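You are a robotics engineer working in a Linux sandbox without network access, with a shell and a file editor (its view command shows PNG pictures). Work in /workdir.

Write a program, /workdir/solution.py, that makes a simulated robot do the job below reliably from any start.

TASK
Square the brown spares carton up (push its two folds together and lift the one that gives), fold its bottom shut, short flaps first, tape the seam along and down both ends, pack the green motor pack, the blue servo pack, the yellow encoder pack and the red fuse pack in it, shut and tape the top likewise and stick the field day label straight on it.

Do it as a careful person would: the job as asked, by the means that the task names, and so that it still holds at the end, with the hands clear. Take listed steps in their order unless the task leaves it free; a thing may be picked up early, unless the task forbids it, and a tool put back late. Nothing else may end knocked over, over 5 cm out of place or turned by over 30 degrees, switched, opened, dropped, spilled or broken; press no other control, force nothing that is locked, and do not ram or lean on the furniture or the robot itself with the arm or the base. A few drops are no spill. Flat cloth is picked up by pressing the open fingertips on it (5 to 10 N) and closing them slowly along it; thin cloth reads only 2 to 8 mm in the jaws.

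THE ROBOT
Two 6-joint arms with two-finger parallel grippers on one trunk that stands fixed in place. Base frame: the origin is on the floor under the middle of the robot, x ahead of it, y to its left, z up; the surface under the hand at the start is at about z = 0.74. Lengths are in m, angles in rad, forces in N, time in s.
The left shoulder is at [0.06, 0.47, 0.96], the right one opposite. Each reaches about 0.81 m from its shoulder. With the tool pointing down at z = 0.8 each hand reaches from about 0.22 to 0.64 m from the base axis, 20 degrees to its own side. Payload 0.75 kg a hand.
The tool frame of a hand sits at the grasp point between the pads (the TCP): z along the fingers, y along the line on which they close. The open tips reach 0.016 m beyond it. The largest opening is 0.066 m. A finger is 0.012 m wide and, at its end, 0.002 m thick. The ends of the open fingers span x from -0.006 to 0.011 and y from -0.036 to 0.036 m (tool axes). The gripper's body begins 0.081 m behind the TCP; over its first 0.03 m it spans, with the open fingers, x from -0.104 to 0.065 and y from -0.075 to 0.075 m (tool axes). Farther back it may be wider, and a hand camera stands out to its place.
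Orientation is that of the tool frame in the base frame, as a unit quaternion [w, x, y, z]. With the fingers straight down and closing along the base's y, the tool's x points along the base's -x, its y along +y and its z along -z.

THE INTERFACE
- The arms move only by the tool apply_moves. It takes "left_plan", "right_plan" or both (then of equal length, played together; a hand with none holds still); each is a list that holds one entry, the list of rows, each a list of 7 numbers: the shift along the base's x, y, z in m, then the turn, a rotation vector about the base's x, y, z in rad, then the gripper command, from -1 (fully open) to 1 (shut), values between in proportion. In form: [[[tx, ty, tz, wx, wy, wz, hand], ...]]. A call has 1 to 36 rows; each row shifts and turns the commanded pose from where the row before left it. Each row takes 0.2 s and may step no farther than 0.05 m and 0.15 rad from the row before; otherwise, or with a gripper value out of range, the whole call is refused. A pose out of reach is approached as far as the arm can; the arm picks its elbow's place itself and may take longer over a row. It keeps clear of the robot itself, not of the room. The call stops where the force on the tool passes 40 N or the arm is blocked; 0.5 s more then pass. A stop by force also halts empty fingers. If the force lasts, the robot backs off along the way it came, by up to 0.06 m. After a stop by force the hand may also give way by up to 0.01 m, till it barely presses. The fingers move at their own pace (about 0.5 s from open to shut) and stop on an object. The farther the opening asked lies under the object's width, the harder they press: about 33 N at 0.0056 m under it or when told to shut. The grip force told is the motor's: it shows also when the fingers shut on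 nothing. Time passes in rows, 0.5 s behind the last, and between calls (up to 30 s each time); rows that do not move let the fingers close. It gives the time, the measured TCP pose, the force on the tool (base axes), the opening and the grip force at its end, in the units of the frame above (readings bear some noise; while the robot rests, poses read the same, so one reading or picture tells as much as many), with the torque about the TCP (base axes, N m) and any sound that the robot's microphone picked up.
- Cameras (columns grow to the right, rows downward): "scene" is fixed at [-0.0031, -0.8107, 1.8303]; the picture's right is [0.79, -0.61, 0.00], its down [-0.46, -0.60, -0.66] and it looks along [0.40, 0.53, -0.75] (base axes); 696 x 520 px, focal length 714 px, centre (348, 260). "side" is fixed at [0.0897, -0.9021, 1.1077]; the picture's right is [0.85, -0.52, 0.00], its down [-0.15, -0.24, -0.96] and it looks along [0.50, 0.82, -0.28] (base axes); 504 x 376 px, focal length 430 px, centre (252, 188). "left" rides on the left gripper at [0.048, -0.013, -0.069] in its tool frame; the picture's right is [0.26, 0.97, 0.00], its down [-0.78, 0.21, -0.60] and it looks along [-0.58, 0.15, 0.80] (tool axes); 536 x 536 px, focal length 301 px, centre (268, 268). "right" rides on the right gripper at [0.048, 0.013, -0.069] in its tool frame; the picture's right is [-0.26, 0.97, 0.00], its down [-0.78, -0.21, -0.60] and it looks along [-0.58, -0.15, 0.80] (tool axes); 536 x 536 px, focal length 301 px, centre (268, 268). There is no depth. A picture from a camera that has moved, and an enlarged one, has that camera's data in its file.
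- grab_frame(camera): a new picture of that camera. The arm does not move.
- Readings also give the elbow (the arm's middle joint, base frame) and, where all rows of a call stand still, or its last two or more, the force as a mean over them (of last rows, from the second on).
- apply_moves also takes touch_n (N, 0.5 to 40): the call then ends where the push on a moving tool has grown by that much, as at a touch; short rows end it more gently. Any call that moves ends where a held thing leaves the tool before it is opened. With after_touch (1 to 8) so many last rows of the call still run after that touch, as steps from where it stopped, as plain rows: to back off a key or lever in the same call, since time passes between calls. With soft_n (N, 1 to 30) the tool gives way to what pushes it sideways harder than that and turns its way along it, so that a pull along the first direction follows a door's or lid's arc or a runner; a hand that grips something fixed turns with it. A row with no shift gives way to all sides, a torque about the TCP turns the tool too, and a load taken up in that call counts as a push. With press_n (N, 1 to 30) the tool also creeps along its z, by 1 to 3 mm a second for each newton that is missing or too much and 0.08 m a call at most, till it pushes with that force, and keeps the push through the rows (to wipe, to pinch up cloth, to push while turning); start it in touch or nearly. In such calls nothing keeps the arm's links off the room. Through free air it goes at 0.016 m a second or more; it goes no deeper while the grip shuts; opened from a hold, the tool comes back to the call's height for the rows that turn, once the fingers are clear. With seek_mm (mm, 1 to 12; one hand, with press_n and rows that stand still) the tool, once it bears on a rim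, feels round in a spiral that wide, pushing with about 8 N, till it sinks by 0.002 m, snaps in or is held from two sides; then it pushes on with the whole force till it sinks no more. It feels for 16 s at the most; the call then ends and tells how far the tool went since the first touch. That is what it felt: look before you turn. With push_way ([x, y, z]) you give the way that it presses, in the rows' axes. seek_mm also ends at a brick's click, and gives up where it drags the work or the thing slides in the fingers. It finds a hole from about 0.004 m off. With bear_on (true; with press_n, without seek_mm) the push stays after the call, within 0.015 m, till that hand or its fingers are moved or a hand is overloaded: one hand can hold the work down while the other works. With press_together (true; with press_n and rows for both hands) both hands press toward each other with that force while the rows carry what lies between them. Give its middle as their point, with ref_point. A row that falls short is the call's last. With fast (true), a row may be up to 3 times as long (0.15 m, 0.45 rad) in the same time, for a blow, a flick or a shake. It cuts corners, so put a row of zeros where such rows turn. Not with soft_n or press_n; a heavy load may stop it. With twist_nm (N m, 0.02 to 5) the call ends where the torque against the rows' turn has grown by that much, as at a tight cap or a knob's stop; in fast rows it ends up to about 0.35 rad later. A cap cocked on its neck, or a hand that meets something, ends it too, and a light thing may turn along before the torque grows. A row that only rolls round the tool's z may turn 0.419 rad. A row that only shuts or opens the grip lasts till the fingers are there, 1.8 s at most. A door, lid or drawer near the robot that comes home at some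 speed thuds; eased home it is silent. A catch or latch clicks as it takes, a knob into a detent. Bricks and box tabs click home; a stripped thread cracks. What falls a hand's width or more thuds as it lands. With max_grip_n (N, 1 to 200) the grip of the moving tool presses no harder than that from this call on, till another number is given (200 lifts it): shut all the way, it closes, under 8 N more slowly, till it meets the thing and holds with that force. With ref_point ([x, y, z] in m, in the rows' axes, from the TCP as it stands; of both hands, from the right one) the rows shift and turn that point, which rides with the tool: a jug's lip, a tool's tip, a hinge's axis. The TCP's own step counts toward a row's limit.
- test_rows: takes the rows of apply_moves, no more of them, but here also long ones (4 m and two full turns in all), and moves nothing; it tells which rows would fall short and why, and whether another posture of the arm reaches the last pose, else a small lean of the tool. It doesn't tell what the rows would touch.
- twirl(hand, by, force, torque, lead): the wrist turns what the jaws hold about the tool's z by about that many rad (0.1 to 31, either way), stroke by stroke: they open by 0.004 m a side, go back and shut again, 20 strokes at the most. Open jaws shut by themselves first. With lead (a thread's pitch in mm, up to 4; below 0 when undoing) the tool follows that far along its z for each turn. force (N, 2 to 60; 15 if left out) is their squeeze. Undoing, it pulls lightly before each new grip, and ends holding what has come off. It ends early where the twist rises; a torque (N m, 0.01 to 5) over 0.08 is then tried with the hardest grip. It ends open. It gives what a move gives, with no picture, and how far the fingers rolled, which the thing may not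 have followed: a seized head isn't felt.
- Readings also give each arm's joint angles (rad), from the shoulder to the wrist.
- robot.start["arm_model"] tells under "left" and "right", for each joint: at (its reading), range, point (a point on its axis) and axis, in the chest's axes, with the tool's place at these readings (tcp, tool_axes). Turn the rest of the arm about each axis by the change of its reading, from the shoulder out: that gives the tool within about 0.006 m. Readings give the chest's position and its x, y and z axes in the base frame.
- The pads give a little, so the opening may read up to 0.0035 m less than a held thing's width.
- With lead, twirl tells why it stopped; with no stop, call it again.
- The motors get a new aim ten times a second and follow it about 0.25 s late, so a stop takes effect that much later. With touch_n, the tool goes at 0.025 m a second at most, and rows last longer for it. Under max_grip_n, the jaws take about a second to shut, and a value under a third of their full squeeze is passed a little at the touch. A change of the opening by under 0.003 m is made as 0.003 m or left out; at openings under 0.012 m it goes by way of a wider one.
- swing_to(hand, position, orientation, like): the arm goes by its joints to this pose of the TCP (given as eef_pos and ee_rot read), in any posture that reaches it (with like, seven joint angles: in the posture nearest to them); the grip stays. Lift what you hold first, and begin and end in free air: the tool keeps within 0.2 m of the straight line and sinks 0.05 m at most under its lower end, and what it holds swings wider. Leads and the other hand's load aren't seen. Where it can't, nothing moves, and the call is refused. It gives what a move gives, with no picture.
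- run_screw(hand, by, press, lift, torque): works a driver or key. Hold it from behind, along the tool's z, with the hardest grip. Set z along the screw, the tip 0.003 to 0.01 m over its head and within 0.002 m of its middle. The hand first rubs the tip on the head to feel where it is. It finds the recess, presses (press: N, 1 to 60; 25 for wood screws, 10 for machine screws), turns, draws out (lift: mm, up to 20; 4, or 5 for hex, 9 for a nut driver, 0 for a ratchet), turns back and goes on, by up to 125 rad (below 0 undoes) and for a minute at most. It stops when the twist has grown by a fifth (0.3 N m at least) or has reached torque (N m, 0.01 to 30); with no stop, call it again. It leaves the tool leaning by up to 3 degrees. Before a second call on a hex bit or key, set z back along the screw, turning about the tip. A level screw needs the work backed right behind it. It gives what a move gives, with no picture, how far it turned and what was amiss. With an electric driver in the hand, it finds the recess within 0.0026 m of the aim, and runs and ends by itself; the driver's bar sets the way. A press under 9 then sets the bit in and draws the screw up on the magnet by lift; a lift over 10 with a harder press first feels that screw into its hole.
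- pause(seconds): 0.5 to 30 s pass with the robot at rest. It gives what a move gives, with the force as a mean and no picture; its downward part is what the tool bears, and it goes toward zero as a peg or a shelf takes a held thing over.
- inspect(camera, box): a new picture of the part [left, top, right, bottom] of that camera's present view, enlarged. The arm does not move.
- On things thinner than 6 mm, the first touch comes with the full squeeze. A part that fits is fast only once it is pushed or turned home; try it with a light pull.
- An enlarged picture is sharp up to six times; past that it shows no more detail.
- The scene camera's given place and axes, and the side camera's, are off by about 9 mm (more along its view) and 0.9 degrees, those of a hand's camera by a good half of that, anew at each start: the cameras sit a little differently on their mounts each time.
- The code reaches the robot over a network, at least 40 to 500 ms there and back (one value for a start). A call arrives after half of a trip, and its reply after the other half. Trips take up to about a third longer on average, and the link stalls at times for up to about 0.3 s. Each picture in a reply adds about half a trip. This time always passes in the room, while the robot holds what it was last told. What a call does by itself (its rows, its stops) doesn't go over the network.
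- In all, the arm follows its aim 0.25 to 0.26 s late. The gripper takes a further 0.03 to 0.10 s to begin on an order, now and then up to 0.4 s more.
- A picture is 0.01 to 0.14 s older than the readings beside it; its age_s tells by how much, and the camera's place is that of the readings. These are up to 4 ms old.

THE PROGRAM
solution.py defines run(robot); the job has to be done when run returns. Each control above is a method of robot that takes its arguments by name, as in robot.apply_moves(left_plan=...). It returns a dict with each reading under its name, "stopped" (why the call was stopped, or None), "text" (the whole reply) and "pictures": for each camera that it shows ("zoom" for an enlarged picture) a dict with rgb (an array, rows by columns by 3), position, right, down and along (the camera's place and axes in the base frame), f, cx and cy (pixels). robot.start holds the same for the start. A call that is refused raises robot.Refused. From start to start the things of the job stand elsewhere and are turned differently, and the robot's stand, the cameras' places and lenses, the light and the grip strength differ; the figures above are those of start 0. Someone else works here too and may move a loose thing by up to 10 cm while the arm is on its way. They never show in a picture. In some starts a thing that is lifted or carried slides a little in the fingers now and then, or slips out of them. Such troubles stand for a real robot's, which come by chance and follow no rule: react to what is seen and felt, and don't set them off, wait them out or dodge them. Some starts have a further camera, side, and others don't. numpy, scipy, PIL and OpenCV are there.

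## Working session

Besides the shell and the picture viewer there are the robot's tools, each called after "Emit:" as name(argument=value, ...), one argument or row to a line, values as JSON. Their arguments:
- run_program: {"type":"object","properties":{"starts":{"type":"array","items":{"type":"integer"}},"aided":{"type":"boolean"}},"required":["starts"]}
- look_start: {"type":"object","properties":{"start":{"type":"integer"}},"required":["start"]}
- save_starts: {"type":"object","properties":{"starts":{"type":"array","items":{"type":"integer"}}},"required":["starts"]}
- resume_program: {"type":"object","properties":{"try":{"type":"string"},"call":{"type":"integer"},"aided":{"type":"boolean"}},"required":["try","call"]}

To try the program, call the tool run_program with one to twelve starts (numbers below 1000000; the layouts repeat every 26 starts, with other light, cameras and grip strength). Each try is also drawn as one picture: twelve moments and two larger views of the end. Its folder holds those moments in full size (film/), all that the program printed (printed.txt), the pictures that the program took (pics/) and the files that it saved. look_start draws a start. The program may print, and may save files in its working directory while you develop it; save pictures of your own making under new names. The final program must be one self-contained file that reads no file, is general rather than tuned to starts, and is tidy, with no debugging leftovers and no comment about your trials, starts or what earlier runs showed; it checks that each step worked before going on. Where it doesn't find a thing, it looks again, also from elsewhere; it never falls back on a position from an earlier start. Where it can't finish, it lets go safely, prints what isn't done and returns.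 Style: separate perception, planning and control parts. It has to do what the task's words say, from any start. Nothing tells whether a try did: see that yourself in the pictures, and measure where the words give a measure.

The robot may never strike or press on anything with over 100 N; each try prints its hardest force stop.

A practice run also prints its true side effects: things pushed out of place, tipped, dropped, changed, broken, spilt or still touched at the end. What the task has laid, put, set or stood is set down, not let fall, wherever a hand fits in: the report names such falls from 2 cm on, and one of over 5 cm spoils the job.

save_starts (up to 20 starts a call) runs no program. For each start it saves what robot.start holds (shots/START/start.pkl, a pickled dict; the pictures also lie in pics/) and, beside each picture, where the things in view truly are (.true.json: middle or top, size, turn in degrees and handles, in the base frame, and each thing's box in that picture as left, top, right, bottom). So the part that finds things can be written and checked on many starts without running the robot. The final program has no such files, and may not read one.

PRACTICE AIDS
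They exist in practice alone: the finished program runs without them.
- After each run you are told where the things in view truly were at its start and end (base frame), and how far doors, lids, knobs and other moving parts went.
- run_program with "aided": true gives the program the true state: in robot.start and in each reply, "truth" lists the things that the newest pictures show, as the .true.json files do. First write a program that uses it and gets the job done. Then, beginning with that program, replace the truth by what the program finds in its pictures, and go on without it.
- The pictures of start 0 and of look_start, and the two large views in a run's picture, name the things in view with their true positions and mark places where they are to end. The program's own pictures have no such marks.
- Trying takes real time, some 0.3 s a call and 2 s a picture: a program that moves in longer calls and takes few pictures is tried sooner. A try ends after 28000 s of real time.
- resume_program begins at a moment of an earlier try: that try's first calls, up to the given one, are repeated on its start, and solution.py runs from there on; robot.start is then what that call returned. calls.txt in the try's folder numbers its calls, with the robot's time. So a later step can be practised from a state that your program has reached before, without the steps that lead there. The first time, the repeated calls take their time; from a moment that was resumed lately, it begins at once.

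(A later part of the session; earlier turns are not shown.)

View /workdir/v/a.png

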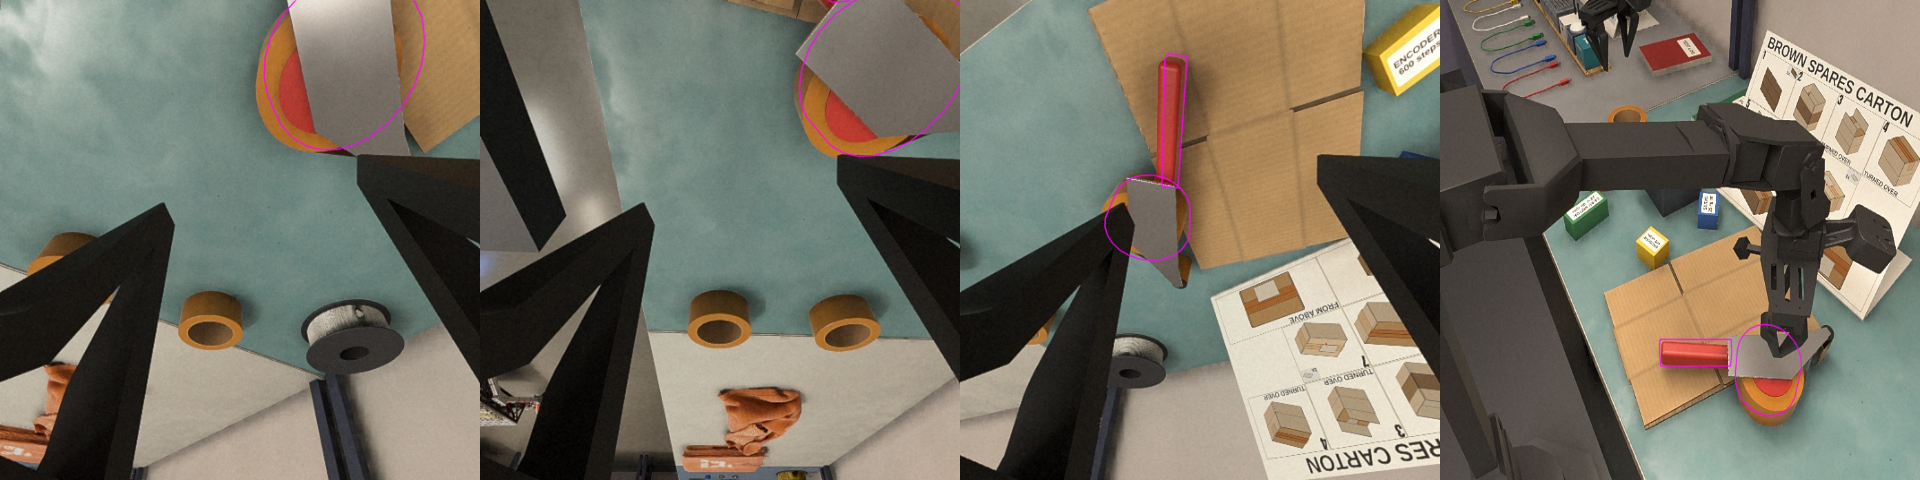

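```bash
cd /workdir; ls; wc -l src/*.py; ls runs | tail -20
```

```text
__pycache__
ba1.py
ba2.py
ba3.py
ba4.py
cal
dry.py
dry.sh
dry2.py
ed.py
exp
fit2.py
fit3.py
fit4.py
fitk.py
ft.py
ft2.py
ft3.py
ft4.py
k2.py
k3.py
k4.py
k5.py
kin.py
lay.py
lg.sh
lib.py
mk.sh
mo.py
mont.py
pics
runs
shots
sm.sh
solution.py
src
src_085
src_091
src_exp
src_old
st.py
start0
sub.py
summ.py
t1.py
t10.py
t11.py
t12.py
t13.py
t14.py
t15.py
t16.py
t17.py
t18.py
t19.py
t2.py
t20.py
t21.py
t22.py
t23.py
t24.py
t25.py
t26.py
t27.py
t28.py
t29.py
t3.py
t30.py
t31.py
t32.py
t33.py
t34.py
t4.py
t40.py
t41.py
t42.py
t43.py
t44.py
t45.py
t5.py
t6.py
t7.py
t8.py
t9.py
t_ik.py
v
   248 src/a_geom.py
   184 src/b_things.py
   161 src/c_view.py
   384 src/d_see.py
   329 src/e_moves.py
   498 src/f_plan.py
   198 src/g_rig.py
   175 src/h_hands.py
   456 src/j_job.py
   166 src/y_dev.py
  2799 total
084_start15
085_start0
085_start1
085_start2
085_start3
085_start4
085_start5
085_start6
085_start7
085_start9
086_start9
087_start0
088_start0
089_start0
090_start0
091_start0
092_start2
092_start8
093_start2
093_start8
```

```bash
cd /workdir; cat src/a_geom.py src/b_things.py src/c_view.py
```

```text
import collections
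import copy
import functools
import heapq
import itertools
import math

import cv2
import numpy as np
from scipy.spatial import cKDTree
from scipy.spatial.transform import Rotation


class Trouble(Exception):
    """A step could not be done or did not pass its check."""


# ======================================================================
# Geometry
# ======================================================================

X, Y, Z = np.eye(3)
SIDES = ("left", "right")
SIGN = {"left": 1, "right": -1}
OTHER = {"left": "right", "right": "left"}
rad = math.radians


def vec(*values):
    return np.array(values, float)


def norm(v):
    return math.hypot(*v)


def unit(v):
    return np.asarray(v, float) / norm(v)


def cross(a, b):
    return vec(a[1] * b[2] - a[2] * b[1], a[2] * b[0] - a[0] * b[2], a[0] * b[1] - a[1] * b[0])


def from_rotvec(w):
    return cv2.Rodrigues(np.array(w, float))[0]


def to_rotvec(R):
    return cv2.Rodrigues(R)[0].ravel()


def turn(axis, angle):
    return from_rotvec(unit(axis) * angle)


def wrap(angle, period=2 * math.pi):
    return (angle + period / 2) % period - period / 2


def heading(angle):
    return vec(math.cos(angle), math.sin(angle), 0.0)


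def bearing(v):
    return math.atan2(v[1], v[0])


def axes_zy(z, y):
    """The rotation with this z axis whose y axis lies nearest to y."""
    z = unit(z)
    y = unit(np.asarray(y, float) - z * np.dot(y, z))
    return np.array([cross(y, z), y, z]).T


def axes_zx(z, x):
    """The rotation with this z axis whose x axis lies nearest to x."""
    return axes_zy(z, cross(z, x))


class Pose:
    """A rigid frame: origin p and axes R. As a goal for a hand it may carry a force and a moment to exert."""

    def __init__(self, p=(0, 0, 0), R=None, load=None):
        self.p = np.array(p, float)
        self.R = np.eye(3) if R is None else np.array(R, float)
        self.load = np.zeros(6) if load is None else load

    def __mul__(self, other):
        return Pose(self.p + self.R @ other.p, self.R @ other.R)

    def __call__(self, points):
        return np.asarray(points, float) @ self.R.T + self.p

    def inv(self):
        return Pose(-self.R.T @ self.p, self.R.T)

    def shifted(self, d):
        return Pose(self.p + d, self.R, self.load)

    def pushing(self, force, point=None):
        arm = np.zeros(3) if point is None else point - self.p
        return Pose(self.p, self.R, self.load + vec(*force, *cross(arm, force)))

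    def slack(self):
        return Pose(self.p, self.R)

    def turned(self, R, about=None):
        about = self.p if about is None else about
        return Pose(about + R @ (self.p - about), R @ self.R)

    def toward(self, other, s):
        w = to_rotvec(other.R @ self.R.T)
        return Pose(self.p + s * (other.p - self.p), from_rotvec(s * w) @ self.R,
                    self.load + s * (other.load - self.load))

    def gap(self, other):
        return norm(other.p - self.p), norm(to_rotvec(other.R @ self.R.T))

    @property
    def yaw(self):
        return bearing(self.R[:, 0])


def flat_pose(x, y, z, yaw):
    return Pose((x, y, z), turn(Z, yaw))


def along(path, step=0.03, angle=0.25):
    """Near poses along the straight lines between a path's waypoints."""
    poses = [path[0]]
    for a, b in zip(path, path[1:]):
        count = 1 + int(max(np.divide(a.gap(b), (step, angle))))
        poses += [a.toward(b, k / count) for k in range(1, count)] + [b]
    return poses


# How the soft joints behave, from the shoulder to the wrist.
JOINT_STIFFNESS = vec(75, 190, 150, 44, 42, 10)  # N m/rad
JOINT_FRICTION = vec(2.5, 11, 8, 3.5, 4, 4) / 1000  # rad that a moving joint trails by
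JOINT_SAG = vec(0, 2.7, 2.7, 10, 6, 2) / 1000  # rad for each N m of the arm's own weight


class ArmModel:
    """Kinematics of one arm, from the joint axes that the robot reports."""

    def __init__(self, model, chest):
        used = [i for i, a in enumerate(model["axis"]) if norm(a) > 0.5]
        self.used = used
        self.at = np.array(model["at"])[used]
        self.ranges = self.limits = np.array(model["range"])[used]
        self.points = np.array(model["point"])[used] + chest
        self.axes = np.array([unit(model["axis"][i]) for i in used])
        axes = np.array(model["tool_axes"]).T
        self.tool = Pose(np.array(model["tcp"]) + chest, axes_zy(axes[:, 2], axes[:, 1]))
        self.shoulder = self.points[1]
        self.upper = norm(self.points[2] - self.points[1])
        self.fore = norm(self.points[4] - self.points[2])
        self.hand = norm(self.tool.p - self.points[4])
        self.zero, points, axes = self.chain(np.zeros(6))
        self.senses = np.sign(axes[[0, 3, 5], 2]).tolist()
        rise = points[2] - self.shoulder
        self.crook = math.atan2(rise[0], rise[2])

    def chain(self, q):
        """The tool's pose, a point on each joint's axis, and the axes."""
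        move, points, axes = Pose(), [], []
        for point, axis, change in zip(self.points, self.axes, q - self.at):
            points.append(move(point))
            axes.append(move.R @ axis)
            R = from_rotvec(axis * change)
            move = move * Pose(point - R @ point, R)
        return move * self.tool, np.array(points), np.array(axes)

    def solve(self, pose):
        """Both wrist postures that reach the pose with the elbow up; limits are not applied."""
        d = pose.p - self.hand * pose.R[:, 2] - self.shoulder
        reach = norm(d)
        if not 0.1 < reach < self.upper + self.fore - 1e-4:
            return []
        lift = math.acos((self.upper ** 2 + reach ** 2 - self.fore ** 2) / (2 * self.upper * reach))
        drop = math.acos((self.fore ** 2 + reach ** 2 - self.upper ** 2) / (2 * self.fore * reach))
        slope, swing = math.asin(d[2] / reach), bearing(d)
        q2 = math.pi / 2 - self.crook - slope - lift
        q3 = math.pi / 2 - (slope - drop) - q2
        rest = (turn(Z, swing) @ turn(Y, q2 + q3)).T @ pose.R @ self.zero.R.T
        bend = math.acos(min(1.0, max(-1.0, rest[2, 2])))
        first, last = math.atan2(rest[1, 2], rest[0, 2]), math.atan2(rest[2, 1], -rest[2, 0])
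        s1, s4, s6 = self.senses
        return [vec(s1 * swing, q2, q3, s4 * wrap(first + flip), sign * bend, s6 * wrap(last + flip))
                for flip, sign in ((0.0, 1), (math.pi, -1))]

    def elbows(self, wrists):
        """Where the elbow is for each of these places of the wrist."""
        reach = np.linalg.norm(wrists - self.shoulder, axis=1, keepdims=True)
        way = (wrists - self.shoulder) / reach
        up = (Z - way * way[:, 2:]) / np.sqrt(1 - way[:, 2:] ** 2)
        ahead = (self.upper ** 2 + reach ** 2 - self.fore ** 2) / (2 * reach)
        return self.shoulder + ahead * way + np.sqrt(np.maximum(self.upper ** 2 - ahead ** 2, 0)) * up

    def room(self, q):
        """How far (rad) the nearest joint is from its limit."""
        return float(min((q - self.limits[:, 0]).min(), (self.limits[:, 1] - q).min()))

    def follow(self, poses, q):
        """Joint angles along a run of near poses, starting from q; None where one is out of reach."""
        track = []
        for pose in poses:
            options = [q + wrap(s - q) for s in self.solve(pose)]
            if not options:
                return None
            q = min(options, key=lambda s: np.abs(s - q).max())
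            track.append(q)
        return np.array(track)

    @staticmethod
    def stops(a, b):
        """The joint angles on the way between two postures. A wrist that has to bend the other way does so by itself."""
        if a[4] * b[4] > 0:
            return np.array([a, b])
        stops = np.array([a, *[np.add(a, np.subtract(b, a) * a[4] / (a[4] - b[4]))] * 2, b])
        stops[1:3, 4] = np.copysign(0.22, (a[4], b[4]))
        return stops

    def rate(self, path, now=None):
        """The best wrist posture for a path: its margin (1 is ample, under 0 fails) and its first joint angles."""
        slack = self.upper + self.fore - max(norm(p.p - self.hand * p.R[:, 2] - self.shoulder) for p in path)
        if slack < 0.005:
            return -1.0 + slack, None
        poses, best = along(path, 0.05), (False, -1.0, None)
        for first in self.solve(poses[0]):
            track = self.follow(poses, first)
            if track is not None:
                margin = min((self.room(track) - 0.05) / 0.2, (np.abs(track[:, 4]).min() - 0.1) / 0.2,
                             (slack - 0.005) / 0.025)
                kept = now is not None and margin > 0.3 and now[4] * first[4] > 0
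                best = max(best, (kept, margin, first), key=lambda option: option[:2])
        return best[1:]

    def give(self, q, load):
        """How far beyond q the joints have to aim to bear the arm's weight and exert the load."""
        tool, points, axes = self.chain(q)
        weight = np.zeros(6)
        for mass, centre, n in ((0.8, points[1:3].mean(0), 2), (0.75, points[[2, 4]].mean(0), 3),
                                (0.75, points[4] + 0.09 * tool.R[:, 2], 6)):
            weight[:n] += (np.cross(centre - points[:n], -9.81 * mass * Z) * axes[:n]).sum(1)
        torque = ((np.cross(tool.p - points, load[:3]) + load[3:]) * axes).sum(1)
        return torque / JOINT_STIFFNESS - JOINT_SAG * weight


# ======================================================================
# The things of the job
# ======================================================================

TABLE = 0.74


class Block:
    """A box with its middle at a pose."""

    SIGNS = np.array(list(itertools.product((-0.5, 0.5), repeat=3)))

    def __init__(self, pose, size):
        self.pose, self.size = pose, np.array(size, float)

    @classmethod
    def spanning(cls, frame, *ranges):
        return cls(frame * Pose(np.mean(ranges, 1)), np.ptp(ranges, 1))

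    def corners(self):
        return self.pose(self.SIGNS * self.size)

    def blocks(self):
        return [self]

    def pieces(self):
        return [self.corners()]

    def surface(self):
        """Points all over its faces."""
        steps = np.stack(np.meshgrid(*(np.linspace(-0.5, 0.5, 2 + int(s / 0.035)) for s in self.size)), -1)
        return self.pose(steps[np.abs(steps).max(-1) == 0.5] * self.size)

    def spun(self, quarters):
        """The same box, with its frame turned about z."""
        return Block(self.pose * flat_pose(0, 0, 0, quarters * math.pi / 2), self.size[[quarters % 2, 1 - quarters % 2, 2]])

    def distance(self, points):
        """How far points are outside the box; negative inside."""
        beyond = np.abs(self.pose.inv()(points)) - self.size / 2
        return np.linalg.norm(np.maximum(beyond, 0), axis=-1) + np.minimum(beyond.max(-1), 0)


def standing_on(level, size, x, y, yaw):
    return Block(flat_pose(x, y, level + size[2] / 2, yaw), size)


def drum(frame, x, y, radius, low, high):
    """Points round an upright cylinder."""
    return frame([vec(x, y, z) + radius * heading(k * math.pi / 12) for k in range(24) for z in (low, high)])


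PACKS = {"green": (0.096, 0.042, 0.040), "blue": (0.062, 0.046, 0.034),
         "yellow": (0.054, 0.048, 0.038), "red": (0.066, 0.038, 0.024)}

# The carton: its walls between the creases, and its flaps. The short flaps hinge a little nearer the middle.
LONG, SHORT, TALL, FLAP, BOARD = 0.22, 0.15, 0.102, 0.075, 0.0035
INSET, FLOOR = 0.004, 2 * BOARD
STAY = 0.6  # the part of a bend that stays in a crease
FLAT = 0.03  # the angle of the short walls as it comes
END, SIDE = LONG / 2 + BOARD, SHORT / 2 + BOARD  # from the standing carton's middle to its outer faces


class Sleeve:
    """The lying carton, with its short walls raised by an angle.

    Its frame is on the table under the long wall that lies on it: x runs to the fold that lifts, y to the top end.
    """

    def __init__(self, frame, angle=FLAT):
        self.frame, self.angle = frame, angle
        self.rise = SHORT * vec(math.cos(angle), 0, math.sin(angle))
        self.middle = frame * Pose(X * self.rise[0] / 2)

    @classmethod
    def flat(cls, x, y, yaw):
        return cls(flat_pose(x, y, TABLE, yaw) * Pose(-X * SHORT / 2))

    def pieces(self):
        """The corners of its walls and of its flaps."""
        half = LONG / 2 + BOARD * math.sin(self.angle)
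        return [self.frame([vec(x, y, z) + k * self.rise for x in (-length, length) for y in (-width, width)
                            for z in (0, 2 * BOARD + 0.001) for k in (0, 1)])
                for length, width in ((half, TALL / 2), (half - 0.003, TALL / 2 + FLAP - 0.001))]

    def blocks(self):
        across = (-TALL / 2 - FLAP, TALL / 2 + FLAP)
        return ([Block.spanning(self.frame * Pose(k * self.rise), (-END, END), across, (0, 2 * BOARD)) for k in (0, 1)]
                + [Block.spanning(self.frame * Pose((x, 0, BOARD), turn(Y, -self.angle)), (0, SHORT), across, (-BOARD, BOARD))
                   for x in (-LONG / 2, LONG / 2)])


SHORT_FLAPS, LONG_FLAPS = slice(0, 2), slice(2, 4)


class Carton:
    """The standing carton. Its frame is on the table under its middle: x across the seam, y along it.

    The upper flaps' angles (0 upright, a quarter turn shut) are those at +y, -y, +x and -x.
    """

    def __init__(self, frame, inverted, flaps):
        self.frame, self.inverted, self.flaps = frame, inverted, np.array(flaps, float)
        self.hinge = TALL + (FLAP if inverted else BOARD / 2)
        self.top = self.hinge + BOARD / 2

    def moved(self, frame):
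        return Carton(frame, self.inverted, self.flaps)

    def folded(self, *degrees):
        return Carton(self.frame, self.inverted, np.radians(degrees))

    def holds(self, block):
        return bool(self.blocks()[0].distance(block.pose.p) < 0)

    def blocks(self):
        """Its body, and its upper flaps."""
        parts = [Block.spanning(self.frame, (-SIDE, SIDE), (-END, END), (0, self.hinge))]
        for k, angle in enumerate(self.flaps):
            reach, width, height = (END, SHORT, self.hinge - INSET) if k < 2 else (SIDE, LONG, self.hinge)
            hinge = (self.frame * flat_pose(0, 0, height, rad((90, -90, 0, 180)[k]))
                     * Pose((reach - BOARD / 2, 0, 0), turn(Y, -angle)))
            parts.append(Block.spanning(hinge, (-BOARD / 2, BOARD / 2), (-width / 2, width / 2), (0, FLAP)))
        return parts

    def pieces(self):
        return [block.corners() for block in self.blocks()]


# The tape gun in its own frame, as it lies: x from the handle to the roller, z up along the roll's axis.
GUN_LEVEL = 0.029
GUN_WEIGHT, GUN_BALANCE = 4.5, vec(0.025, 0.005, 0)
GUN_HUB = vec(0.0345, 0.008, 0)
GUN_ROLLER, ROLLER_RADIUS = vec(0.1415, -0.0505, 0), 0.012

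# How it can rest on the table: as it should, upside down, on its roll, and on its roller.
GUN_RESTS = [Pose(Z * height, turn(Y, -rad(pitch)) @ turn(X, rad(roll))) * Pose(-GUN_HUB)
             for height, pitch, roll in ((GUN_LEVEL, 0, 0), (GUN_LEVEL, 0, 180), (0.054, 21, -90), (0.057, 7, 90))]


class Gun:
    def __init__(self, frame):
        self.frame = frame
        self.handle = Block.spanning(frame, (-0.153, -0.027), (-0.0265, -0.008), (-0.017, 0.017))
        self.up = round(frame.R[2, 2])  # 1 as it should lie, 0 on edge, -1 upside down

    def roll(self):
        return drum(self.frame, *GUN_HUB[:2], 0.054, -0.024, 0.024)

    def blocks(self):
        return [self.handle, Block.spanning(self.frame, (-0.03, 0.088), (-0.046, 0.062), (-0.029, 0.029)),
                Block.spanning(self.frame, (0.08, 0.154), (-0.063, -0.02), (-0.029, 0.029))]

    def pieces(self):
        """Its red parts."""
        return [drum(self.frame, *GUN_HUB[:2], 0.0365, 0.026, 0.027), self.handle.corners()]


# The label in its own frame: x runs from its free end to the end that sticks on the feeder.
LABEL = (0.093, 0.062, 0.0)
FEEDER_HEIGHT = 0.075


class Feeder:
    def __init__(self, frame):
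        self.frame = frame  # that of the label which it offers

    def blocks(self):
        return [Block.spanning(self.frame, (-0.022, 0.096), (-0.045, 0.045), (-FEEDER_HEIGHT, 0)),
                Block.spanning(self.frame, (-LABEL[0] / 2, 0), (-LABEL[1] / 2, LABEL[1] / 2), (-0.035, 0))]

    def pieces(self):
        return [Block(self.frame, LABEL).corners()]


# Each thing has blocks, which cover it, and convex pieces, which show in its colour.
COLOURS = {**{name: name for name in PACKS}, "carton": "brown", "gun": "red", "feeder": "white"}
TITLES = {**{name: name + " pack" for name in PACKS}, "carton": "carton", "gun": "tape gun", "feeder": "label"}


def middle(thing):
    return np.concatenate(thing.pieces()).mean(0)


# ======================================================================
# Perception: pictures and their cameras
# ======================================================================

# A finger as its own camera sees it, in the tool frame with the jaws shut.
FINGER_OUTLINE = np.array([(x, y, z) for z, xs, ys in ((0.018, (-0.006, 0.012), (-0.002, 0.005)),
                                                       (-0.05, (-0.03, 0.026), (-0.002, 0.034)))
                           for x in xs for y in ys])
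TIP_CORNERS = np.array([(0.0085, 0.033, 0.016), (0.0085, -0.033, 0.016)])  # of the open fingers


class View:
    """A picture with its camera: pose has x to the picture's right, y down and z along the view."""

    def __init__(self, picture, camera, arm=None):
        self.rgb = np.ascontiguousarray(picture["rgb"], np.uint8)
        self.camera = camera
        self.f = float(picture["f"])
        self.centre = vec(picture["cx"], picture["cy"]) - 0.5
        self.pose = self.given = Pose(picture["position"], axes_zx(picture["along"], picture["right"]))
        self.clear = np.ones(self.rgb.shape[:2], np.uint8)
        if arm is not None:
            self.read, self.mount = arm.read, arm.reported.inv() * self.given
            for sign in (1, -1):
                finger = arm.reported((FINGER_OUTLINE + Y * arm.gap / 2) * vec(1, sign, 1))
                cv2.fillConvexPoly(self.clear, cv2.convexHull(self.project(finger).astype(np.int32)), 0)
            dark = cv2.blur(self.rgb.max(2), (3, 3)) < 70
            self.clear[dark & (cv2.erode(self.clear, np.ones((61, 61))) == 0)] = 0

    def cover(self, balls):
        """Leave out what lies behind these balls (x, y, z, radius)."""
        depths = self.pose.inv()(balls[:, :3])[:, 2]
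        for pixel, radius, depth in zip(self.project(balls[:, :3]), balls[:, 3], depths):
            if depth > 0.1:
                cv2.circle(self.clear, tuple(map(int, pixel)), int(self.f * (radius + 0.01) / depth), 0, -1)

    def project(self, points):
        local = self.pose.inv()(points)
        return self.centre + self.f * local[..., :2] / np.maximum(local[..., 2:], 1e-3)

    def rays(self, pixels):
        """Directions through pixels, in the camera's axes."""
        flat = (np.asarray(pixels, float) - self.centre) / self.f
        return np.concatenate([flat, np.ones(flat.shape[:-1] + (1,))], -1)

    def on_level(self, pixels, z):
        rays = self.rays(pixels) @ self.pose.R.T
        return self.pose.p + rays * (z - self.pose.p[2]) / rays[..., 2:]

    def sample(self, points, image=None):
        """The picture's values where it shows these points (an array of rows by columns by 3)."""
        pixels = self.project(points).astype(np.float32)
        return cv2.remap(self.rgb if image is None else image, pixels, None, cv2.INTER_LINEAR)


def grid(frame, half_x, half_y, step):
    """Points on a frame's xy plane, laid out as a picture: x to the right, y upward."""
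    x, y = np.meshgrid(np.arange(-half_x, half_x + step / 2, step), np.arange(half_y, -half_y - step / 2, -step))
    return frame(np.dstack([x, y, np.zeros_like(x)]))


def matched_rays(views):
    """Features that two pictures share, as the pictures' numbers and the rays in each camera's axes."""
    sift, contrast = cv2.SIFT_create(1500, contrastThreshold=0.012), cv2.createCLAHE(2.0, (6, 6))
    features = []
    for view in views:
        grey = contrast.apply(cv2.cvtColor(view.rgb, cv2.COLOR_RGB2GRAY))
        points, marks = sift.detectAndCompute(grey, cv2.erode(view.clear, np.ones((13, 13))))
        if len(points) > 20:
            rays = view.rays(np.array([p.pt for p in points]) - 0.25)
            features.append((views.index(view), rays, np.sqrt(marks / marks.sum(1, keepdims=True))))
    found = []
    for (i, rays_i, marks_i), (j, rays_j, marks_j) in itertools.combinations(features, 2):
        a, b = views[i].pose, views[j].pose
        if norm(b.p - a.p) < 0.04:
            continue
        distance = 2 - 2 * marks_i @ marks_j.T
        best, two = distance.argmin(1), np.partition(distance, 1, 1)
        sure = (two[:, 0] < 0.6 * two[:, 1]) & (distance.argmin(0)[best] == np.arange(len(best)))
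        u, v = rays_i[sure], rays_j[best[sure]]
        u, v = (w[np.abs(skew(u @ a.R.T, v @ b.R.T, b.p - a.p)) < 0.2] for w in (u, v))
        if len(u) >= 12:
            _, fits = cv2.findEssentialMat(u[:, :2], v[:, :2], np.eye(3), cv2.RANSAC, 0.999, 0.004)
            if fits is not None and fits.sum() >= 10:
                keep = np.flatnonzero(fits)
                keep = keep[::1 + len(keep) // 80]
                found.append((np.full(len(keep), i), np.full(len(keep), j), u[keep], v[keep]))
    if len(found) < len(views):
        raise Trouble("the pictures have too little in common to calibrate the arms")
    return [np.concatenate(part) for part in zip(*found)]


def skew(u, v, base):
    """The angle by which rays from two cameras, a base apart, miss each other."""
    u, v = (w / np.linalg.norm(w, axis=1, keepdims=True) for w in (u, v))
    across_u, across_v = np.cross(base, u), np.cross(base, v)
    return (across_u * v).sum(1) / np.sqrt((across_u ** 2 + across_v ** 2).sum(1))


def tip_rays(views):
    """Rays to the corners of the open fingers, which stay dark through all pictures of their camera."""
    first = views[0]
    bright = np.sort([view.rgb.mean(2, dtype=np.float32) for view in views], 0)[-3:].mean(0)
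    limit = 0.6 * np.median(bright[first.clear == 0]) + 0.4 * np.median(bright[first.clear == 1])
    tool = first.pose * first.mount.inv()
    rays = []
    for corner in TIP_CORNERS:
        points = grid(Pose(corner), 0.022, 0.022, 0.0001)
        dark = points[first.sample(tool(points), bright) < limit]
        rays.append(first.mount.inv()(dark[np.argmax(dark[:, 0] - np.abs(dark[:, 1]))]))
    return np.array(rays)


class Calibration:
    """The joints' offsets and the cameras' misplacements, found from features that pictures share."""

    SPREAD = np.array([np.radians([1.5, 0.7, 0.7, 3, 1.5, 3])] * 2
                      + [[0.004, 0.004, 0.008, 0.009, 0.009, 0.009]] * 2 + [[0.01, 0.01, 0.015, 0.017, 0.017, 0.017]])
    CAMERAS = SIDES + ("scene",)

    def __init__(self, models):
        self.models = models
        self.errors = np.zeros_like(self.SPREAD)

    def offsets(self, side):
        return self.errors[SIDES.index(side)].copy()

    def place(self, view):
        pose = view.given
        if view.camera in SIDES:
            pose = self.models[view.camera].chain(view.read + self.offsets(view.camera))[0] * view.mount
        error = self.errors[2 + self.CAMERAS.index(view.camera)]
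        view.pose = pose * Pose(error[:3], from_rotvec(error[3:]))
        return view

    def fit(self, views):
        """Returns the median miss of the features' rays, in rad."""
        i, j, u, v = matched_rays(views)
        own = [[view for view in views if view.camera == side] for side in SIDES]
        tips = [(mine[0].mount, tip_rays(mine)) for mine in own]

        def misses(x):
            self.errors = x.reshape(self.SPREAD.shape) * self.SPREAD
            p = np.array([self.place(view).pose.p for view in views])
            R = np.array([view.pose.R for view in views])
            parts = [skew(np.einsum("nij,nj->ni", R[i], u), np.einsum("nij,nj->ni", R[j], v), p[j] - p[i])]
            for (mount, rays), error in zip(tips, self.errors[2:]):
                seen = (mount * Pose(error[:3], from_rotvec(error[3:]))).inv()(TIP_CORNERS)
                parts.append((seen / seen[:, 2:] - rays / rays[:, 2:])[:, :2].ravel())
            return np.concatenate(parts)

        x = np.zeros(self.SPREAD.size)
        for scale in (0.08, 0.04, 0.02, 0.01, 0.005, 0.003, 0.002, 0.002, 0.0015, 0.0015):
            miss = misses(x)
            slope = np.column_stack([(misses(x + 1e-4 * e) - miss) / 1e-4 for e in np.eye(len(x))])
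            trust = np.r_[0.1 / (scale ** 2 + miss[:len(i)] ** 2), 1 / (0.002 ** 2 + (miss[len(i):] / 5) ** 2)]
            weighted = slope.T * trust
            x = x - np.linalg.solve(weighted @ slope + np.eye(len(x)), weighted @ miss + x)
        return float(np.median(np.abs(misses(x))))
```

```bash
cd /workdir; cat src/d_see.py
```

```text
# ======================================================================
# Perception: colours and shapes
# ======================================================================

MAT_COLOUR = vec(112, 140, 139)

# Hue (degrees), its tolerance and the least saturation, in the plane of log(red/green) and log(blue/green).
HUES = {"green": (214, 16, 0.33), "blue": (132, 26, 0.27), "yellow": (275, 12, 0.45), "red": (353, 24, 0.38),
        "brown": (299, 30, 0.17), "orange": (295, 16, 0.62), "mat": (183, 24, 0.09)}


def ramp(values, width):
    return np.clip(0.5 + values / width, 0, 1)


def white_balance(views):
    """The gains that give the mat its usual colour in these pictures of one camera."""
    pixels = np.concatenate([view.rgb[::4, ::4][view.clear[::4, ::4] > 0] for view in views]) + 2.0
    red, blue = np.log(pixels[:, [0, 2]] / pixels[:, [1]]).T
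    mat = (np.abs(red + 0.23) < 0.14) & (np.abs(blue) < 0.15) & (pixels[:, 1] > 70)
    return MAT_COLOUR / np.median(pixels[mat], 0) if mat.sum() > 200 else np.ones(3)


class Sight:
    """A placed picture, read as how far each pixel is of each colour. Only the maps that were used last are kept."""

    def __init__(self, view, gains):
        self.view, self.gains = view, gains.astype(np.float32)

    @functools.lru_cache(10)
    def tones(self):
        """Each pixel's hue, saturation and light."""
        rgb = (cv2.GaussianBlur(self.view.rgb.astype(np.float32), (0, 0), 0.7) + 2) * self.gains
        red, blue = np.log(rgb[..., 0] / rgb[..., 1]), np.log(rgb[..., 2] / rgb[..., 1])
        return np.degrees(np.arctan2(blue, red)), np.hypot(red, blue), rgb.max(2) / float(MAT_COLOUR.max())

    @property
    def saturation(self):
        return self.tones()[1]

    @property
    def light(self):
        return self.tones()[2]

    @functools.lru_cache(20)
    def colour(self, name):
        hues, saturation, light = self.tones()
        if name == "white":
            share = ramp(0.16 - saturation, 0.06) * ramp(light - 1.25, 0.2)
        elif name == "bench":
            share = ramp(0.07 - saturation, 0.03) * ramp(0.3 - np.abs(light - 1.0), 0.1)
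        else:
            hue, tolerance, least = HUES[name]
            share = (ramp(tolerance - np.abs(wrap(hues - hue, 360)), 8) * ramp(saturation - least, least / 2)
                     * ramp(light - 0.2, 0.1))
            if name == "mat":
                share *= ramp(0.42 - saturation, 0.06) * ramp(light - 0.4, 0.1)
        return (share * self.view.clear).astype(np.float32)

    @functools.lru_cache(32)
    def evidence(self, name):
        """From 1 where a thing of this colour shows, to -1 where the table does. Print on it counts half."""
        own, mat = self.colour(name), self.colour("mat")
        if name == "white":
            own = cv2.morphologyEx(own, cv2.MORPH_CLOSE, np.ones((9, 9)))
        elif name in PACKS:
            own = np.maximum(own, 0.5 * enclosed(own > 0.5) * (1 - mat))
        against = np.maximum(np.maximum(mat, 0.5 * self.colour("bench")), 0.25)
        signed = (own - against * np.clip(1 - 2 * own, 0, 1) ** 0.5) * self.view.clear
        return cv2.GaussianBlur(signed.astype(np.float32), (0, 0), 1.3)


def enclosed(mask):
    """The convex hulls of a mask's patches."""
    hulls = np.zeros(mask.shape, np.uint8)
    joined = cv2.morphologyEx(mask.astype(np.uint8), cv2.MORPH_CLOSE, np.ones((5, 5)))
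    for outline in cv2.findContours(joined, cv2.RETR_EXTERNAL, cv2.CHAIN_APPROX_SIMPLE)[0]:
        cv2.fillConvexPoly(hulls, cv2.convexHull(outline), 1)
    return hulls


def silhouette(view, pieces):
    """What convex pieces cover in a picture: the slices of their window and a mask of it."""
    local = [view.pose.inv()(points) for points in pieces]
    outlines = [view.centre + view.f * p[:, :2] / np.maximum(p[:, 2:], 0.004) for p in local if p[:, 2].max() > 0.01]
    every = np.concatenate(outlines or [np.zeros((1, 2))])
    low, high = (np.clip(corner, 0, view.clear.shape[::-1]).astype(int) for corner in (every.min(0), every.max(0) + 2))
    mask = np.zeros((high - low)[::-1], np.uint8)
    if mask.size:
        for outline in outlines:
            cv2.fillConvexPoly(mask, cv2.convexHull(((outline - low) * 16).astype(np.int32)), 1, shift=4)
    return (slice(low[1], high[1]), slice(low[0], high[0])), mask


def covered(sights, pieces, image):
    """The sum over all pictures of image(sight) within the pieces' silhouette."""
    total = 0.0
    for sight in sights:
        window, mask = silhouette(sight.view, pieces)
        if mask.size:
            total += float(np.einsum("ij,ij->", image(sight)[window], mask))
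    return total


def share(sights, pieces, image):
    """The mean of image(sight) over the pieces' silhouettes."""
    return covered(sights, pieces, image) / max(covered(sights, pieces, lambda s: s.view.clear.astype(np.float32)), 50)


def best_sights(sights, pieces, count):
    """The pictures that show most of the pieces."""
    areas = [covered([sight], pieces, lambda s: s.view.clear.astype(np.float32)) for sight in sights]
    return [sights[k] for k in np.argsort(areas)[::-1][:count] if areas[k] > 100]


def climb(score, start, steps, halvings=5):
    """Pattern search for the values with the best score."""
    best, steps = np.array(start, float), np.array(steps, float)
    top = score(best)
    for _ in range(halvings + 1):
        for _ in range(12):
            before = best
            for step in np.diag(steps):
                for trial in (best + step, best - step):
                    if (value := score(trial)) > top:
                        best, top = trial, value
                        break
            if best is before:
                break
            if (value := score(2 * best - before)) > top:
                best, top = 2 * best - before, value
        steps = steps / 2
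    return best


def fit_shape(sights, colour, shape, start, steps, count=6):
    """The values for which shape(values), a list of convex pieces, covers the colour best; and how well (0 to 1)."""
    sights = best_sights(sights, shape(start), count)
    values = climb(lambda v: covered(sights, shape(v), lambda s: s.evidence(colour)), start, steps)
    return values, share(sights, shape(values), lambda s: s.evidence(colour))


# The part of the table that the arms can reach, as a frame and its half sizes.
WORK_AREA = flat_pose(0.48, -0.1, TABLE, 0), 0.28, 0.75


def seen_from_above(sights, points, image):
    """The mean of image(sight) at points over the pictures that show them, and the number of those."""
    total, count = np.zeros(points.shape[:2]), np.zeros(points.shape[:2])
    for sight in sights:
        view = sight.view
        way = view.pose.p - points
        shown = view.sample(points, view.clear) * (way[..., 2] > 0.3 * np.linalg.norm(way, axis=2))
        shown = shown * (way @ view.pose.R[:, 2] < 0)
        total += shown * view.sample(points, image(sight))
        count += shown
    return total / np.maximum(count, 1), count


def likely_places(sights, colour, size, height, count=3, step=0.004):
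    """Where a rectangle of this colour may lie at a height over the table: the best (x, y, yaw)."""
    area, half_x, half_y = WORK_AREA
    points = grid(area.shifted(Z * height), half_x, half_y, step)
    mean, shown = seen_from_above(sights, points, lambda s: s.evidence(colour))
    mean = (mean * shown / (shown + 0.5)).astype(np.float32)
    near = np.minimum(*(np.hypot(points[..., 0] - 0.06, points[..., 1] - y) for y in (0.47, -0.47))) < 0.76
    half = step * round((norm(size[:2]) / 2 + 0.015) / step)
    cells = grid(Pose(), half, half, step)
    yaws, scores = np.radians(np.arange(-90, 90, 7.5)), []
    for yaw in yaws:
        distance = Block(flat_pose(0, 0, 0, yaw), (size[0], size[1], 1)).distance(cells)
        inside, ring = distance < 0, (distance > 0.005) & (distance < 0.015)
        scores.append(cv2.filter2D(mean, -1, inside / inside.sum())
                      - 0.7 * cv2.filter2D(np.maximum(mean, 0), -1, ring / ring.sum()))
    score, turned, places = np.max(scores, 0) * near * (points[..., 0] < 0.7), np.argmax(scores, 0), []
    while len(places) < count and score.max() > 0.1:
        cell = np.unravel_index(score.argmax(), score.shape)
        places.append((*points[cell][:2], yaws[turned[cell]]))
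        score[np.linalg.norm(points - points[cell], axis=2) < 0.7 * size[0]] = 0
    return places


# ======================================================================
# Perception: the things. Each finder returns None where the pictures don't show its thing.
# ======================================================================


def find_pack(sights, name, levels=(TABLE,)):
    """The pack as a block that lies at one of these levels, on whichever face; the block's x is its longer side."""
    a, b, c = PACKS[name]
    found = []
    for level in levels:
        for place in likely_places(sights, name, (a, b), level - TABLE + c / 2, 5):
            near = best_sights(sights, [standing_on(level, (a, b, c), *place).corners()], 5)
            fits = []
            for (size, favour), spun in itertools.product((((a, b, c), 1.0), ((a, c, b), 0.92), ((b, c, a), 0.9)), range(4)):
                values, _ = fit_shape(near, name, lambda v: [standing_on(level, size, *v).corners()],
                                      place + Z * spun * math.pi / 4, (0.006, 0.006, 0.15))
                block = standing_on(level, size, *values)
                fits.append((favour * covered(near, [block.corners()], lambda s: s.evidence(name)), block))
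            amount, block = max(fits, key=lambda fit: fit[0])
            quality = share(near, [block.corners()], lambda s: s.evidence(name))
            printed = share(near, [block.corners()], lambda s: s.view.clear * ramp(0.3 - s.saturation, 0.1)
                            * ramp(s.light - 0.6, 0.2) * (1 - s.colour("mat")))
            if quality > 0.3 and printed > 0.1:
                found.append((amount if len(levels) > 1 else quality, block))
    return max(found, key=lambda fit: fit[0])[1] if found else None


def find_flat_carton(sights):
    """The flat carton. The slits between its upper flaps tell which way round it lies."""
    def fitted(start):
        return fit_shape(sights, "brown", lambda v: Sleeve.flat(*v).pieces(), start, (0.008, 0.008, 0.06), 8)

    for place in likely_places(sights, "brown", (LONG + SHORT, TALL + 2 * FLAP), 0.005, 2, 0.008):
        values, quality = fitted(place)
        if quality > 0.7:
            values = min((values, values + Z * math.pi), key=lambda v: slit_light(sights, Sleeve.flat(*v).frame))
            return Sleeve.flat(*fitted(values)[0])
    return None


def slit_light(sights, frame):
    darkest = []
    for y in (-0.09, 0.09):
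        points = grid(frame * Pose((SHORT - LONG / 2, y, 0.01)), 0.012, 0.02, 0.001)
        mean, shown = seen_from_above(sights, points, lambda s: s.light)
        if shown.min() > 0:
            darkest.append(mean.mean(0).min() / np.median(mean))
    return min(darkest, default=1.0)


def find_sleeve(sights, guess):
    """The lying carton near a guess."""
    def sleeve(v):
        angle = float(np.clip(v[3], FLAT, rad(135)))
        return Sleeve(flat_pose(*v[:2], TABLE, v[2]) * Pose(-X * SHORT / 2 * math.cos(angle)), angle)

    starts = [Sleeve(guess.frame, angle) for angle in (FLAT, rad(35), rad(88))]
    fits = [fit_shape(sights, "brown", lambda v: sleeve(v).pieces(), (*start.middle.p[:2], start.frame.yaw, start.angle),
                      (0.012, 0.012, 0.08, 0.15)) for start in starts]
    values, quality = max(fits, key=lambda fit: covered(sights, sleeve(fit[0]).pieces(), lambda s: s.evidence("brown")))
    return sleeve(values) if quality > 0.6 else None


def find_carton(sights, guess):
    """The standing carton near a guess. Flaps that its outline doesn't show keep about their guessed angles."""
    def carton(v):
        return Carton(flat_pose(*v[:2], TABLE, v[2]), guess.inverted, np.minimum(v[3:], math.pi / 2))

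    def fitted(start):
        return fit_shape(sights, "brown", lambda v: carton(v).pieces(), start, (0.012, 0.012, 0.08) + (0.15,) * 4)

    def score(v):
        return covered(sights, carton(v).pieces(), lambda s: s.evidence("brown"))

    sights = best_sights(sights, guess.pieces(), 6)
    values, quality = fitted((*guess.frame.p[:2], guess.frame.yaw, *guess.flaps))
    for flap in np.eye(7)[3:]:
        trial = max((values + flap * (rad(angle) - values) for angle in range(-90, 91, 20)), key=score)
        if score(trial) > 1.01 * score(values):
            values, quality = fitted(trial)
    return carton(values) if quality > 0.6 else None


def find_gun(sights):
    """The tape gun on the table, whichever way up, from its red handle and the roll of tape beside it."""
    @functools.cache
    def reel(sight):
        """The bright side plate, which mirrors the table, may hide a part of the roll."""
        return np.maximum(np.maximum(sight.evidence("orange"), sight.evidence("red")), -0.25)

    def score(gun):
        return 2 * covered(near, [gun.handle.corners()], lambda s: s.evidence("red")) + covered(near, [gun.roll()], reel)

    def fitted(rest, x, y, yaw):
        """The gun that fits best near one whose handle is at this place, if a roll shows there."""
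        def gun(v):
            return Gun(flat_pose(*v[:2], TABLE, v[2]) * rest)

        values = vec(x, y, yaw) - gun((0, 0, yaw)).handle.pose.p * (1, 1, 0)
        if share(near, [gun(values).roll()], lambda s: s.colour("orange")) < 0.15:
            return None
        values = climb(lambda v: score(gun(v)), values, (0.008, 0.008, 0.08), 3)
        if gun(values).up > 0:
            values = fit_shape(near, "red", lambda v: gun(v).pieces(), values, (0.004, 0.004, 0.05))[0]
        return gun(values)

    found = []
    for x, y, yaw in likely_places(sights, "red", (0.12, 0.026), 0.036, 5):
        near = best_sights(sights, [drum(Pose((x, y, TABLE)), 0, 0, 0.12, 0.02, 0.04)], 6)
        guns = [gun for rest in GUN_RESTS for k in (0, math.pi) if (gun := fitted(rest, x, y, yaw + k))]
        for gun in sorted(guns, key=score)[-1:]:
            if share(near, [gun.handle.corners()], lambda s: s.evidence("red")) > 0.5 and share(near, [gun.roll()], reel) > 0.25:
                found.append((score(gun), gun))
    return max(found, key=lambda fit: fit[0])[1] if found else None


def find_held_gun(sights, guess):
    """The tape gun in the hand near a guess. It can tip and slide only along the faces that the jaws hold."""
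    def gun(v):
        return Gun(guess.frame * Pose((v[0], 0, v[1]), turn(Y, v[2])))

    def score(v):
        return (covered(sights, gun(v).pieces(), lambda s: s.evidence("red"))
                + covered(sights, [gun(v).roll()], lambda s: s.evidence("orange")))

    found = gun(max((climb(score, (0, 0, tip), (0.004, 0.004, 0.03)) for tip in (-0.12, 0, 0.12)), key=score))
    return found if share(sights, found.pieces(), lambda s: s.colour("red")) > 0.25 else None


def find_feeder(sights):
    """The feeder with its label; its dark top shows beyond the label's stuck end."""
    level = TABLE + FEEDER_HEIGHT
    found = []
    for place in likely_places(sights, "white", LABEL, FEEDER_HEIGHT, 5):
        (x, y, yaw), quality = fit_shape(sights, "white", lambda v: [standing_on(level, LABEL, *v).corners()], place,
                                         (0.004, 0.004, 0.08))
        for frame in (flat_pose(x, y, level, yaw + k) for k in (0, math.pi)):
            beyond = grid(frame * Pose((0.068, 0, 0)), 0.012, 0.025, 0.004)
            dark = seen_from_above(sights, beyond, lambda s: ramp(0.7 - s.light, 0.2))[0].mean()
            if quality > 0.45 and dark > 0.6:
                found.append((quality + dark, Feeder(frame)))
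    return max(found, key=lambda fit: fit[0])[1] if found else None


def tape_shown(sight, carton, side):
    """Whether tape, which is of a fuller colour than the card beside it, covers one half of the seam and its end."""
    stations = [(y, 0) for y in (0.01, 0.04, 0.07, 0.1)] + [(END, -0.015), (END, -0.03)]
    points = carton.frame([[(x, SIGN[side] * y, carton.top + z) for x in (-0.056, -0.048, -0.006, 0.006, 0.048, 0.056)]
                           for y, z in stations])
    fullness = sight.view.sample(points, cv2.blur(sight.saturation, (5, 5)))
    fullness[sight.view.sample(points, sight.view.clear) == 0] = np.nan
    return bool((np.fmin(*fullness[:, 2:4].T) - np.fmin.reduce(fullness[:, [0, 1, 4, 5]], 1) > 0.15).all())


def shown_in_place(sights, colour, thing):
    """Whether the pictures show a thing where it is taken to be, and no better anywhere near by."""
    pivot = Pose(middle(thing))
    pieces = [pivot.inv()(piece) for piece in thing.pieces()]

    def shape(v):
        return [(pivot * flat_pose(*v[:2], 0, v[2]))(piece) for piece in pieces]

    near = best_sights(sights, thing.pieces(), 3)
    best = fit_shape(near, colour, shape, (0, 0, 0), (0.02, 0.02, 0.1))[1]
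    return share(near, thing.pieces(), lambda s: s.evidence(colour)) > max(0.3, best - 0.12)


def table_edge(sights):
    """The x of the table's front edge."""
    points = grid(flat_pose(0.32, -0.1, TABLE, 0), 0.14, 0.35, 0.002)
    mat = seen_from_above(sights, points, lambda s: s.colour("mat"))[0] > 0.3
    return float(np.percentile(points[0, mat.argmax(1), 0][mat.any(1)], 30))


def clutter(sights, edge, known, step=0.01):
    """Points that fill whatever stands on the table besides the known blocks: the room that no picture sees through."""
    area, half_x, half_y = WORK_AREA
    ground = grid(area, half_x, half_y, step / 2)
    bare = seen_from_above(sights, ground, lambda s: np.maximum(s.colour("mat"), s.colour("bench")))[0]
    taken = (bare < 0.3) & (ground[..., 0] > edge + 0.012)
    for block in known:
        level = np.dstack([ground[..., :2], np.full(taken.shape, block.pose.p[2])])
        taken &= block.distance(level) > 0.012 + 0.3 * block.size[2]
    taken = cv2.morphologyEx(taken.astype(np.uint8), cv2.MORPH_OPEN, np.ones((2, 2)))

    @functools.cache
    def clear_through(sight):
        """How sure it is that the table shows, in per cent."""
        pixels = np.dstack(np.meshgrid(*map(np.arange, sight.light.shape[::-1])))
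        cells = (sight.view.on_level(pixels, TABLE) - ground[0, 0])[..., :2] * (1, -1) / (step / 2)
        behind = cv2.remap(bare, cells.astype(np.float32), None, cv2.INTER_NEAREST) > 0.5
        return (100 * (sight.colour("mat") > 0.85) + 30 * sight.colour("bench") * behind).astype(np.uint8)

    columns, points = ground[::2, ::2][taken[::2, ::2] > 0][None], []
    for height in np.arange(0, 0.28, step):
        if columns.size:
            points.append(columns[0] + Z * height)
            through, count = seen_from_above(sights, columns + Z * (height + step), clear_through)
            columns = columns[:, (count * through)[0] < 80]
    return np.concatenate(points or [np.zeros((1, 3))])
```

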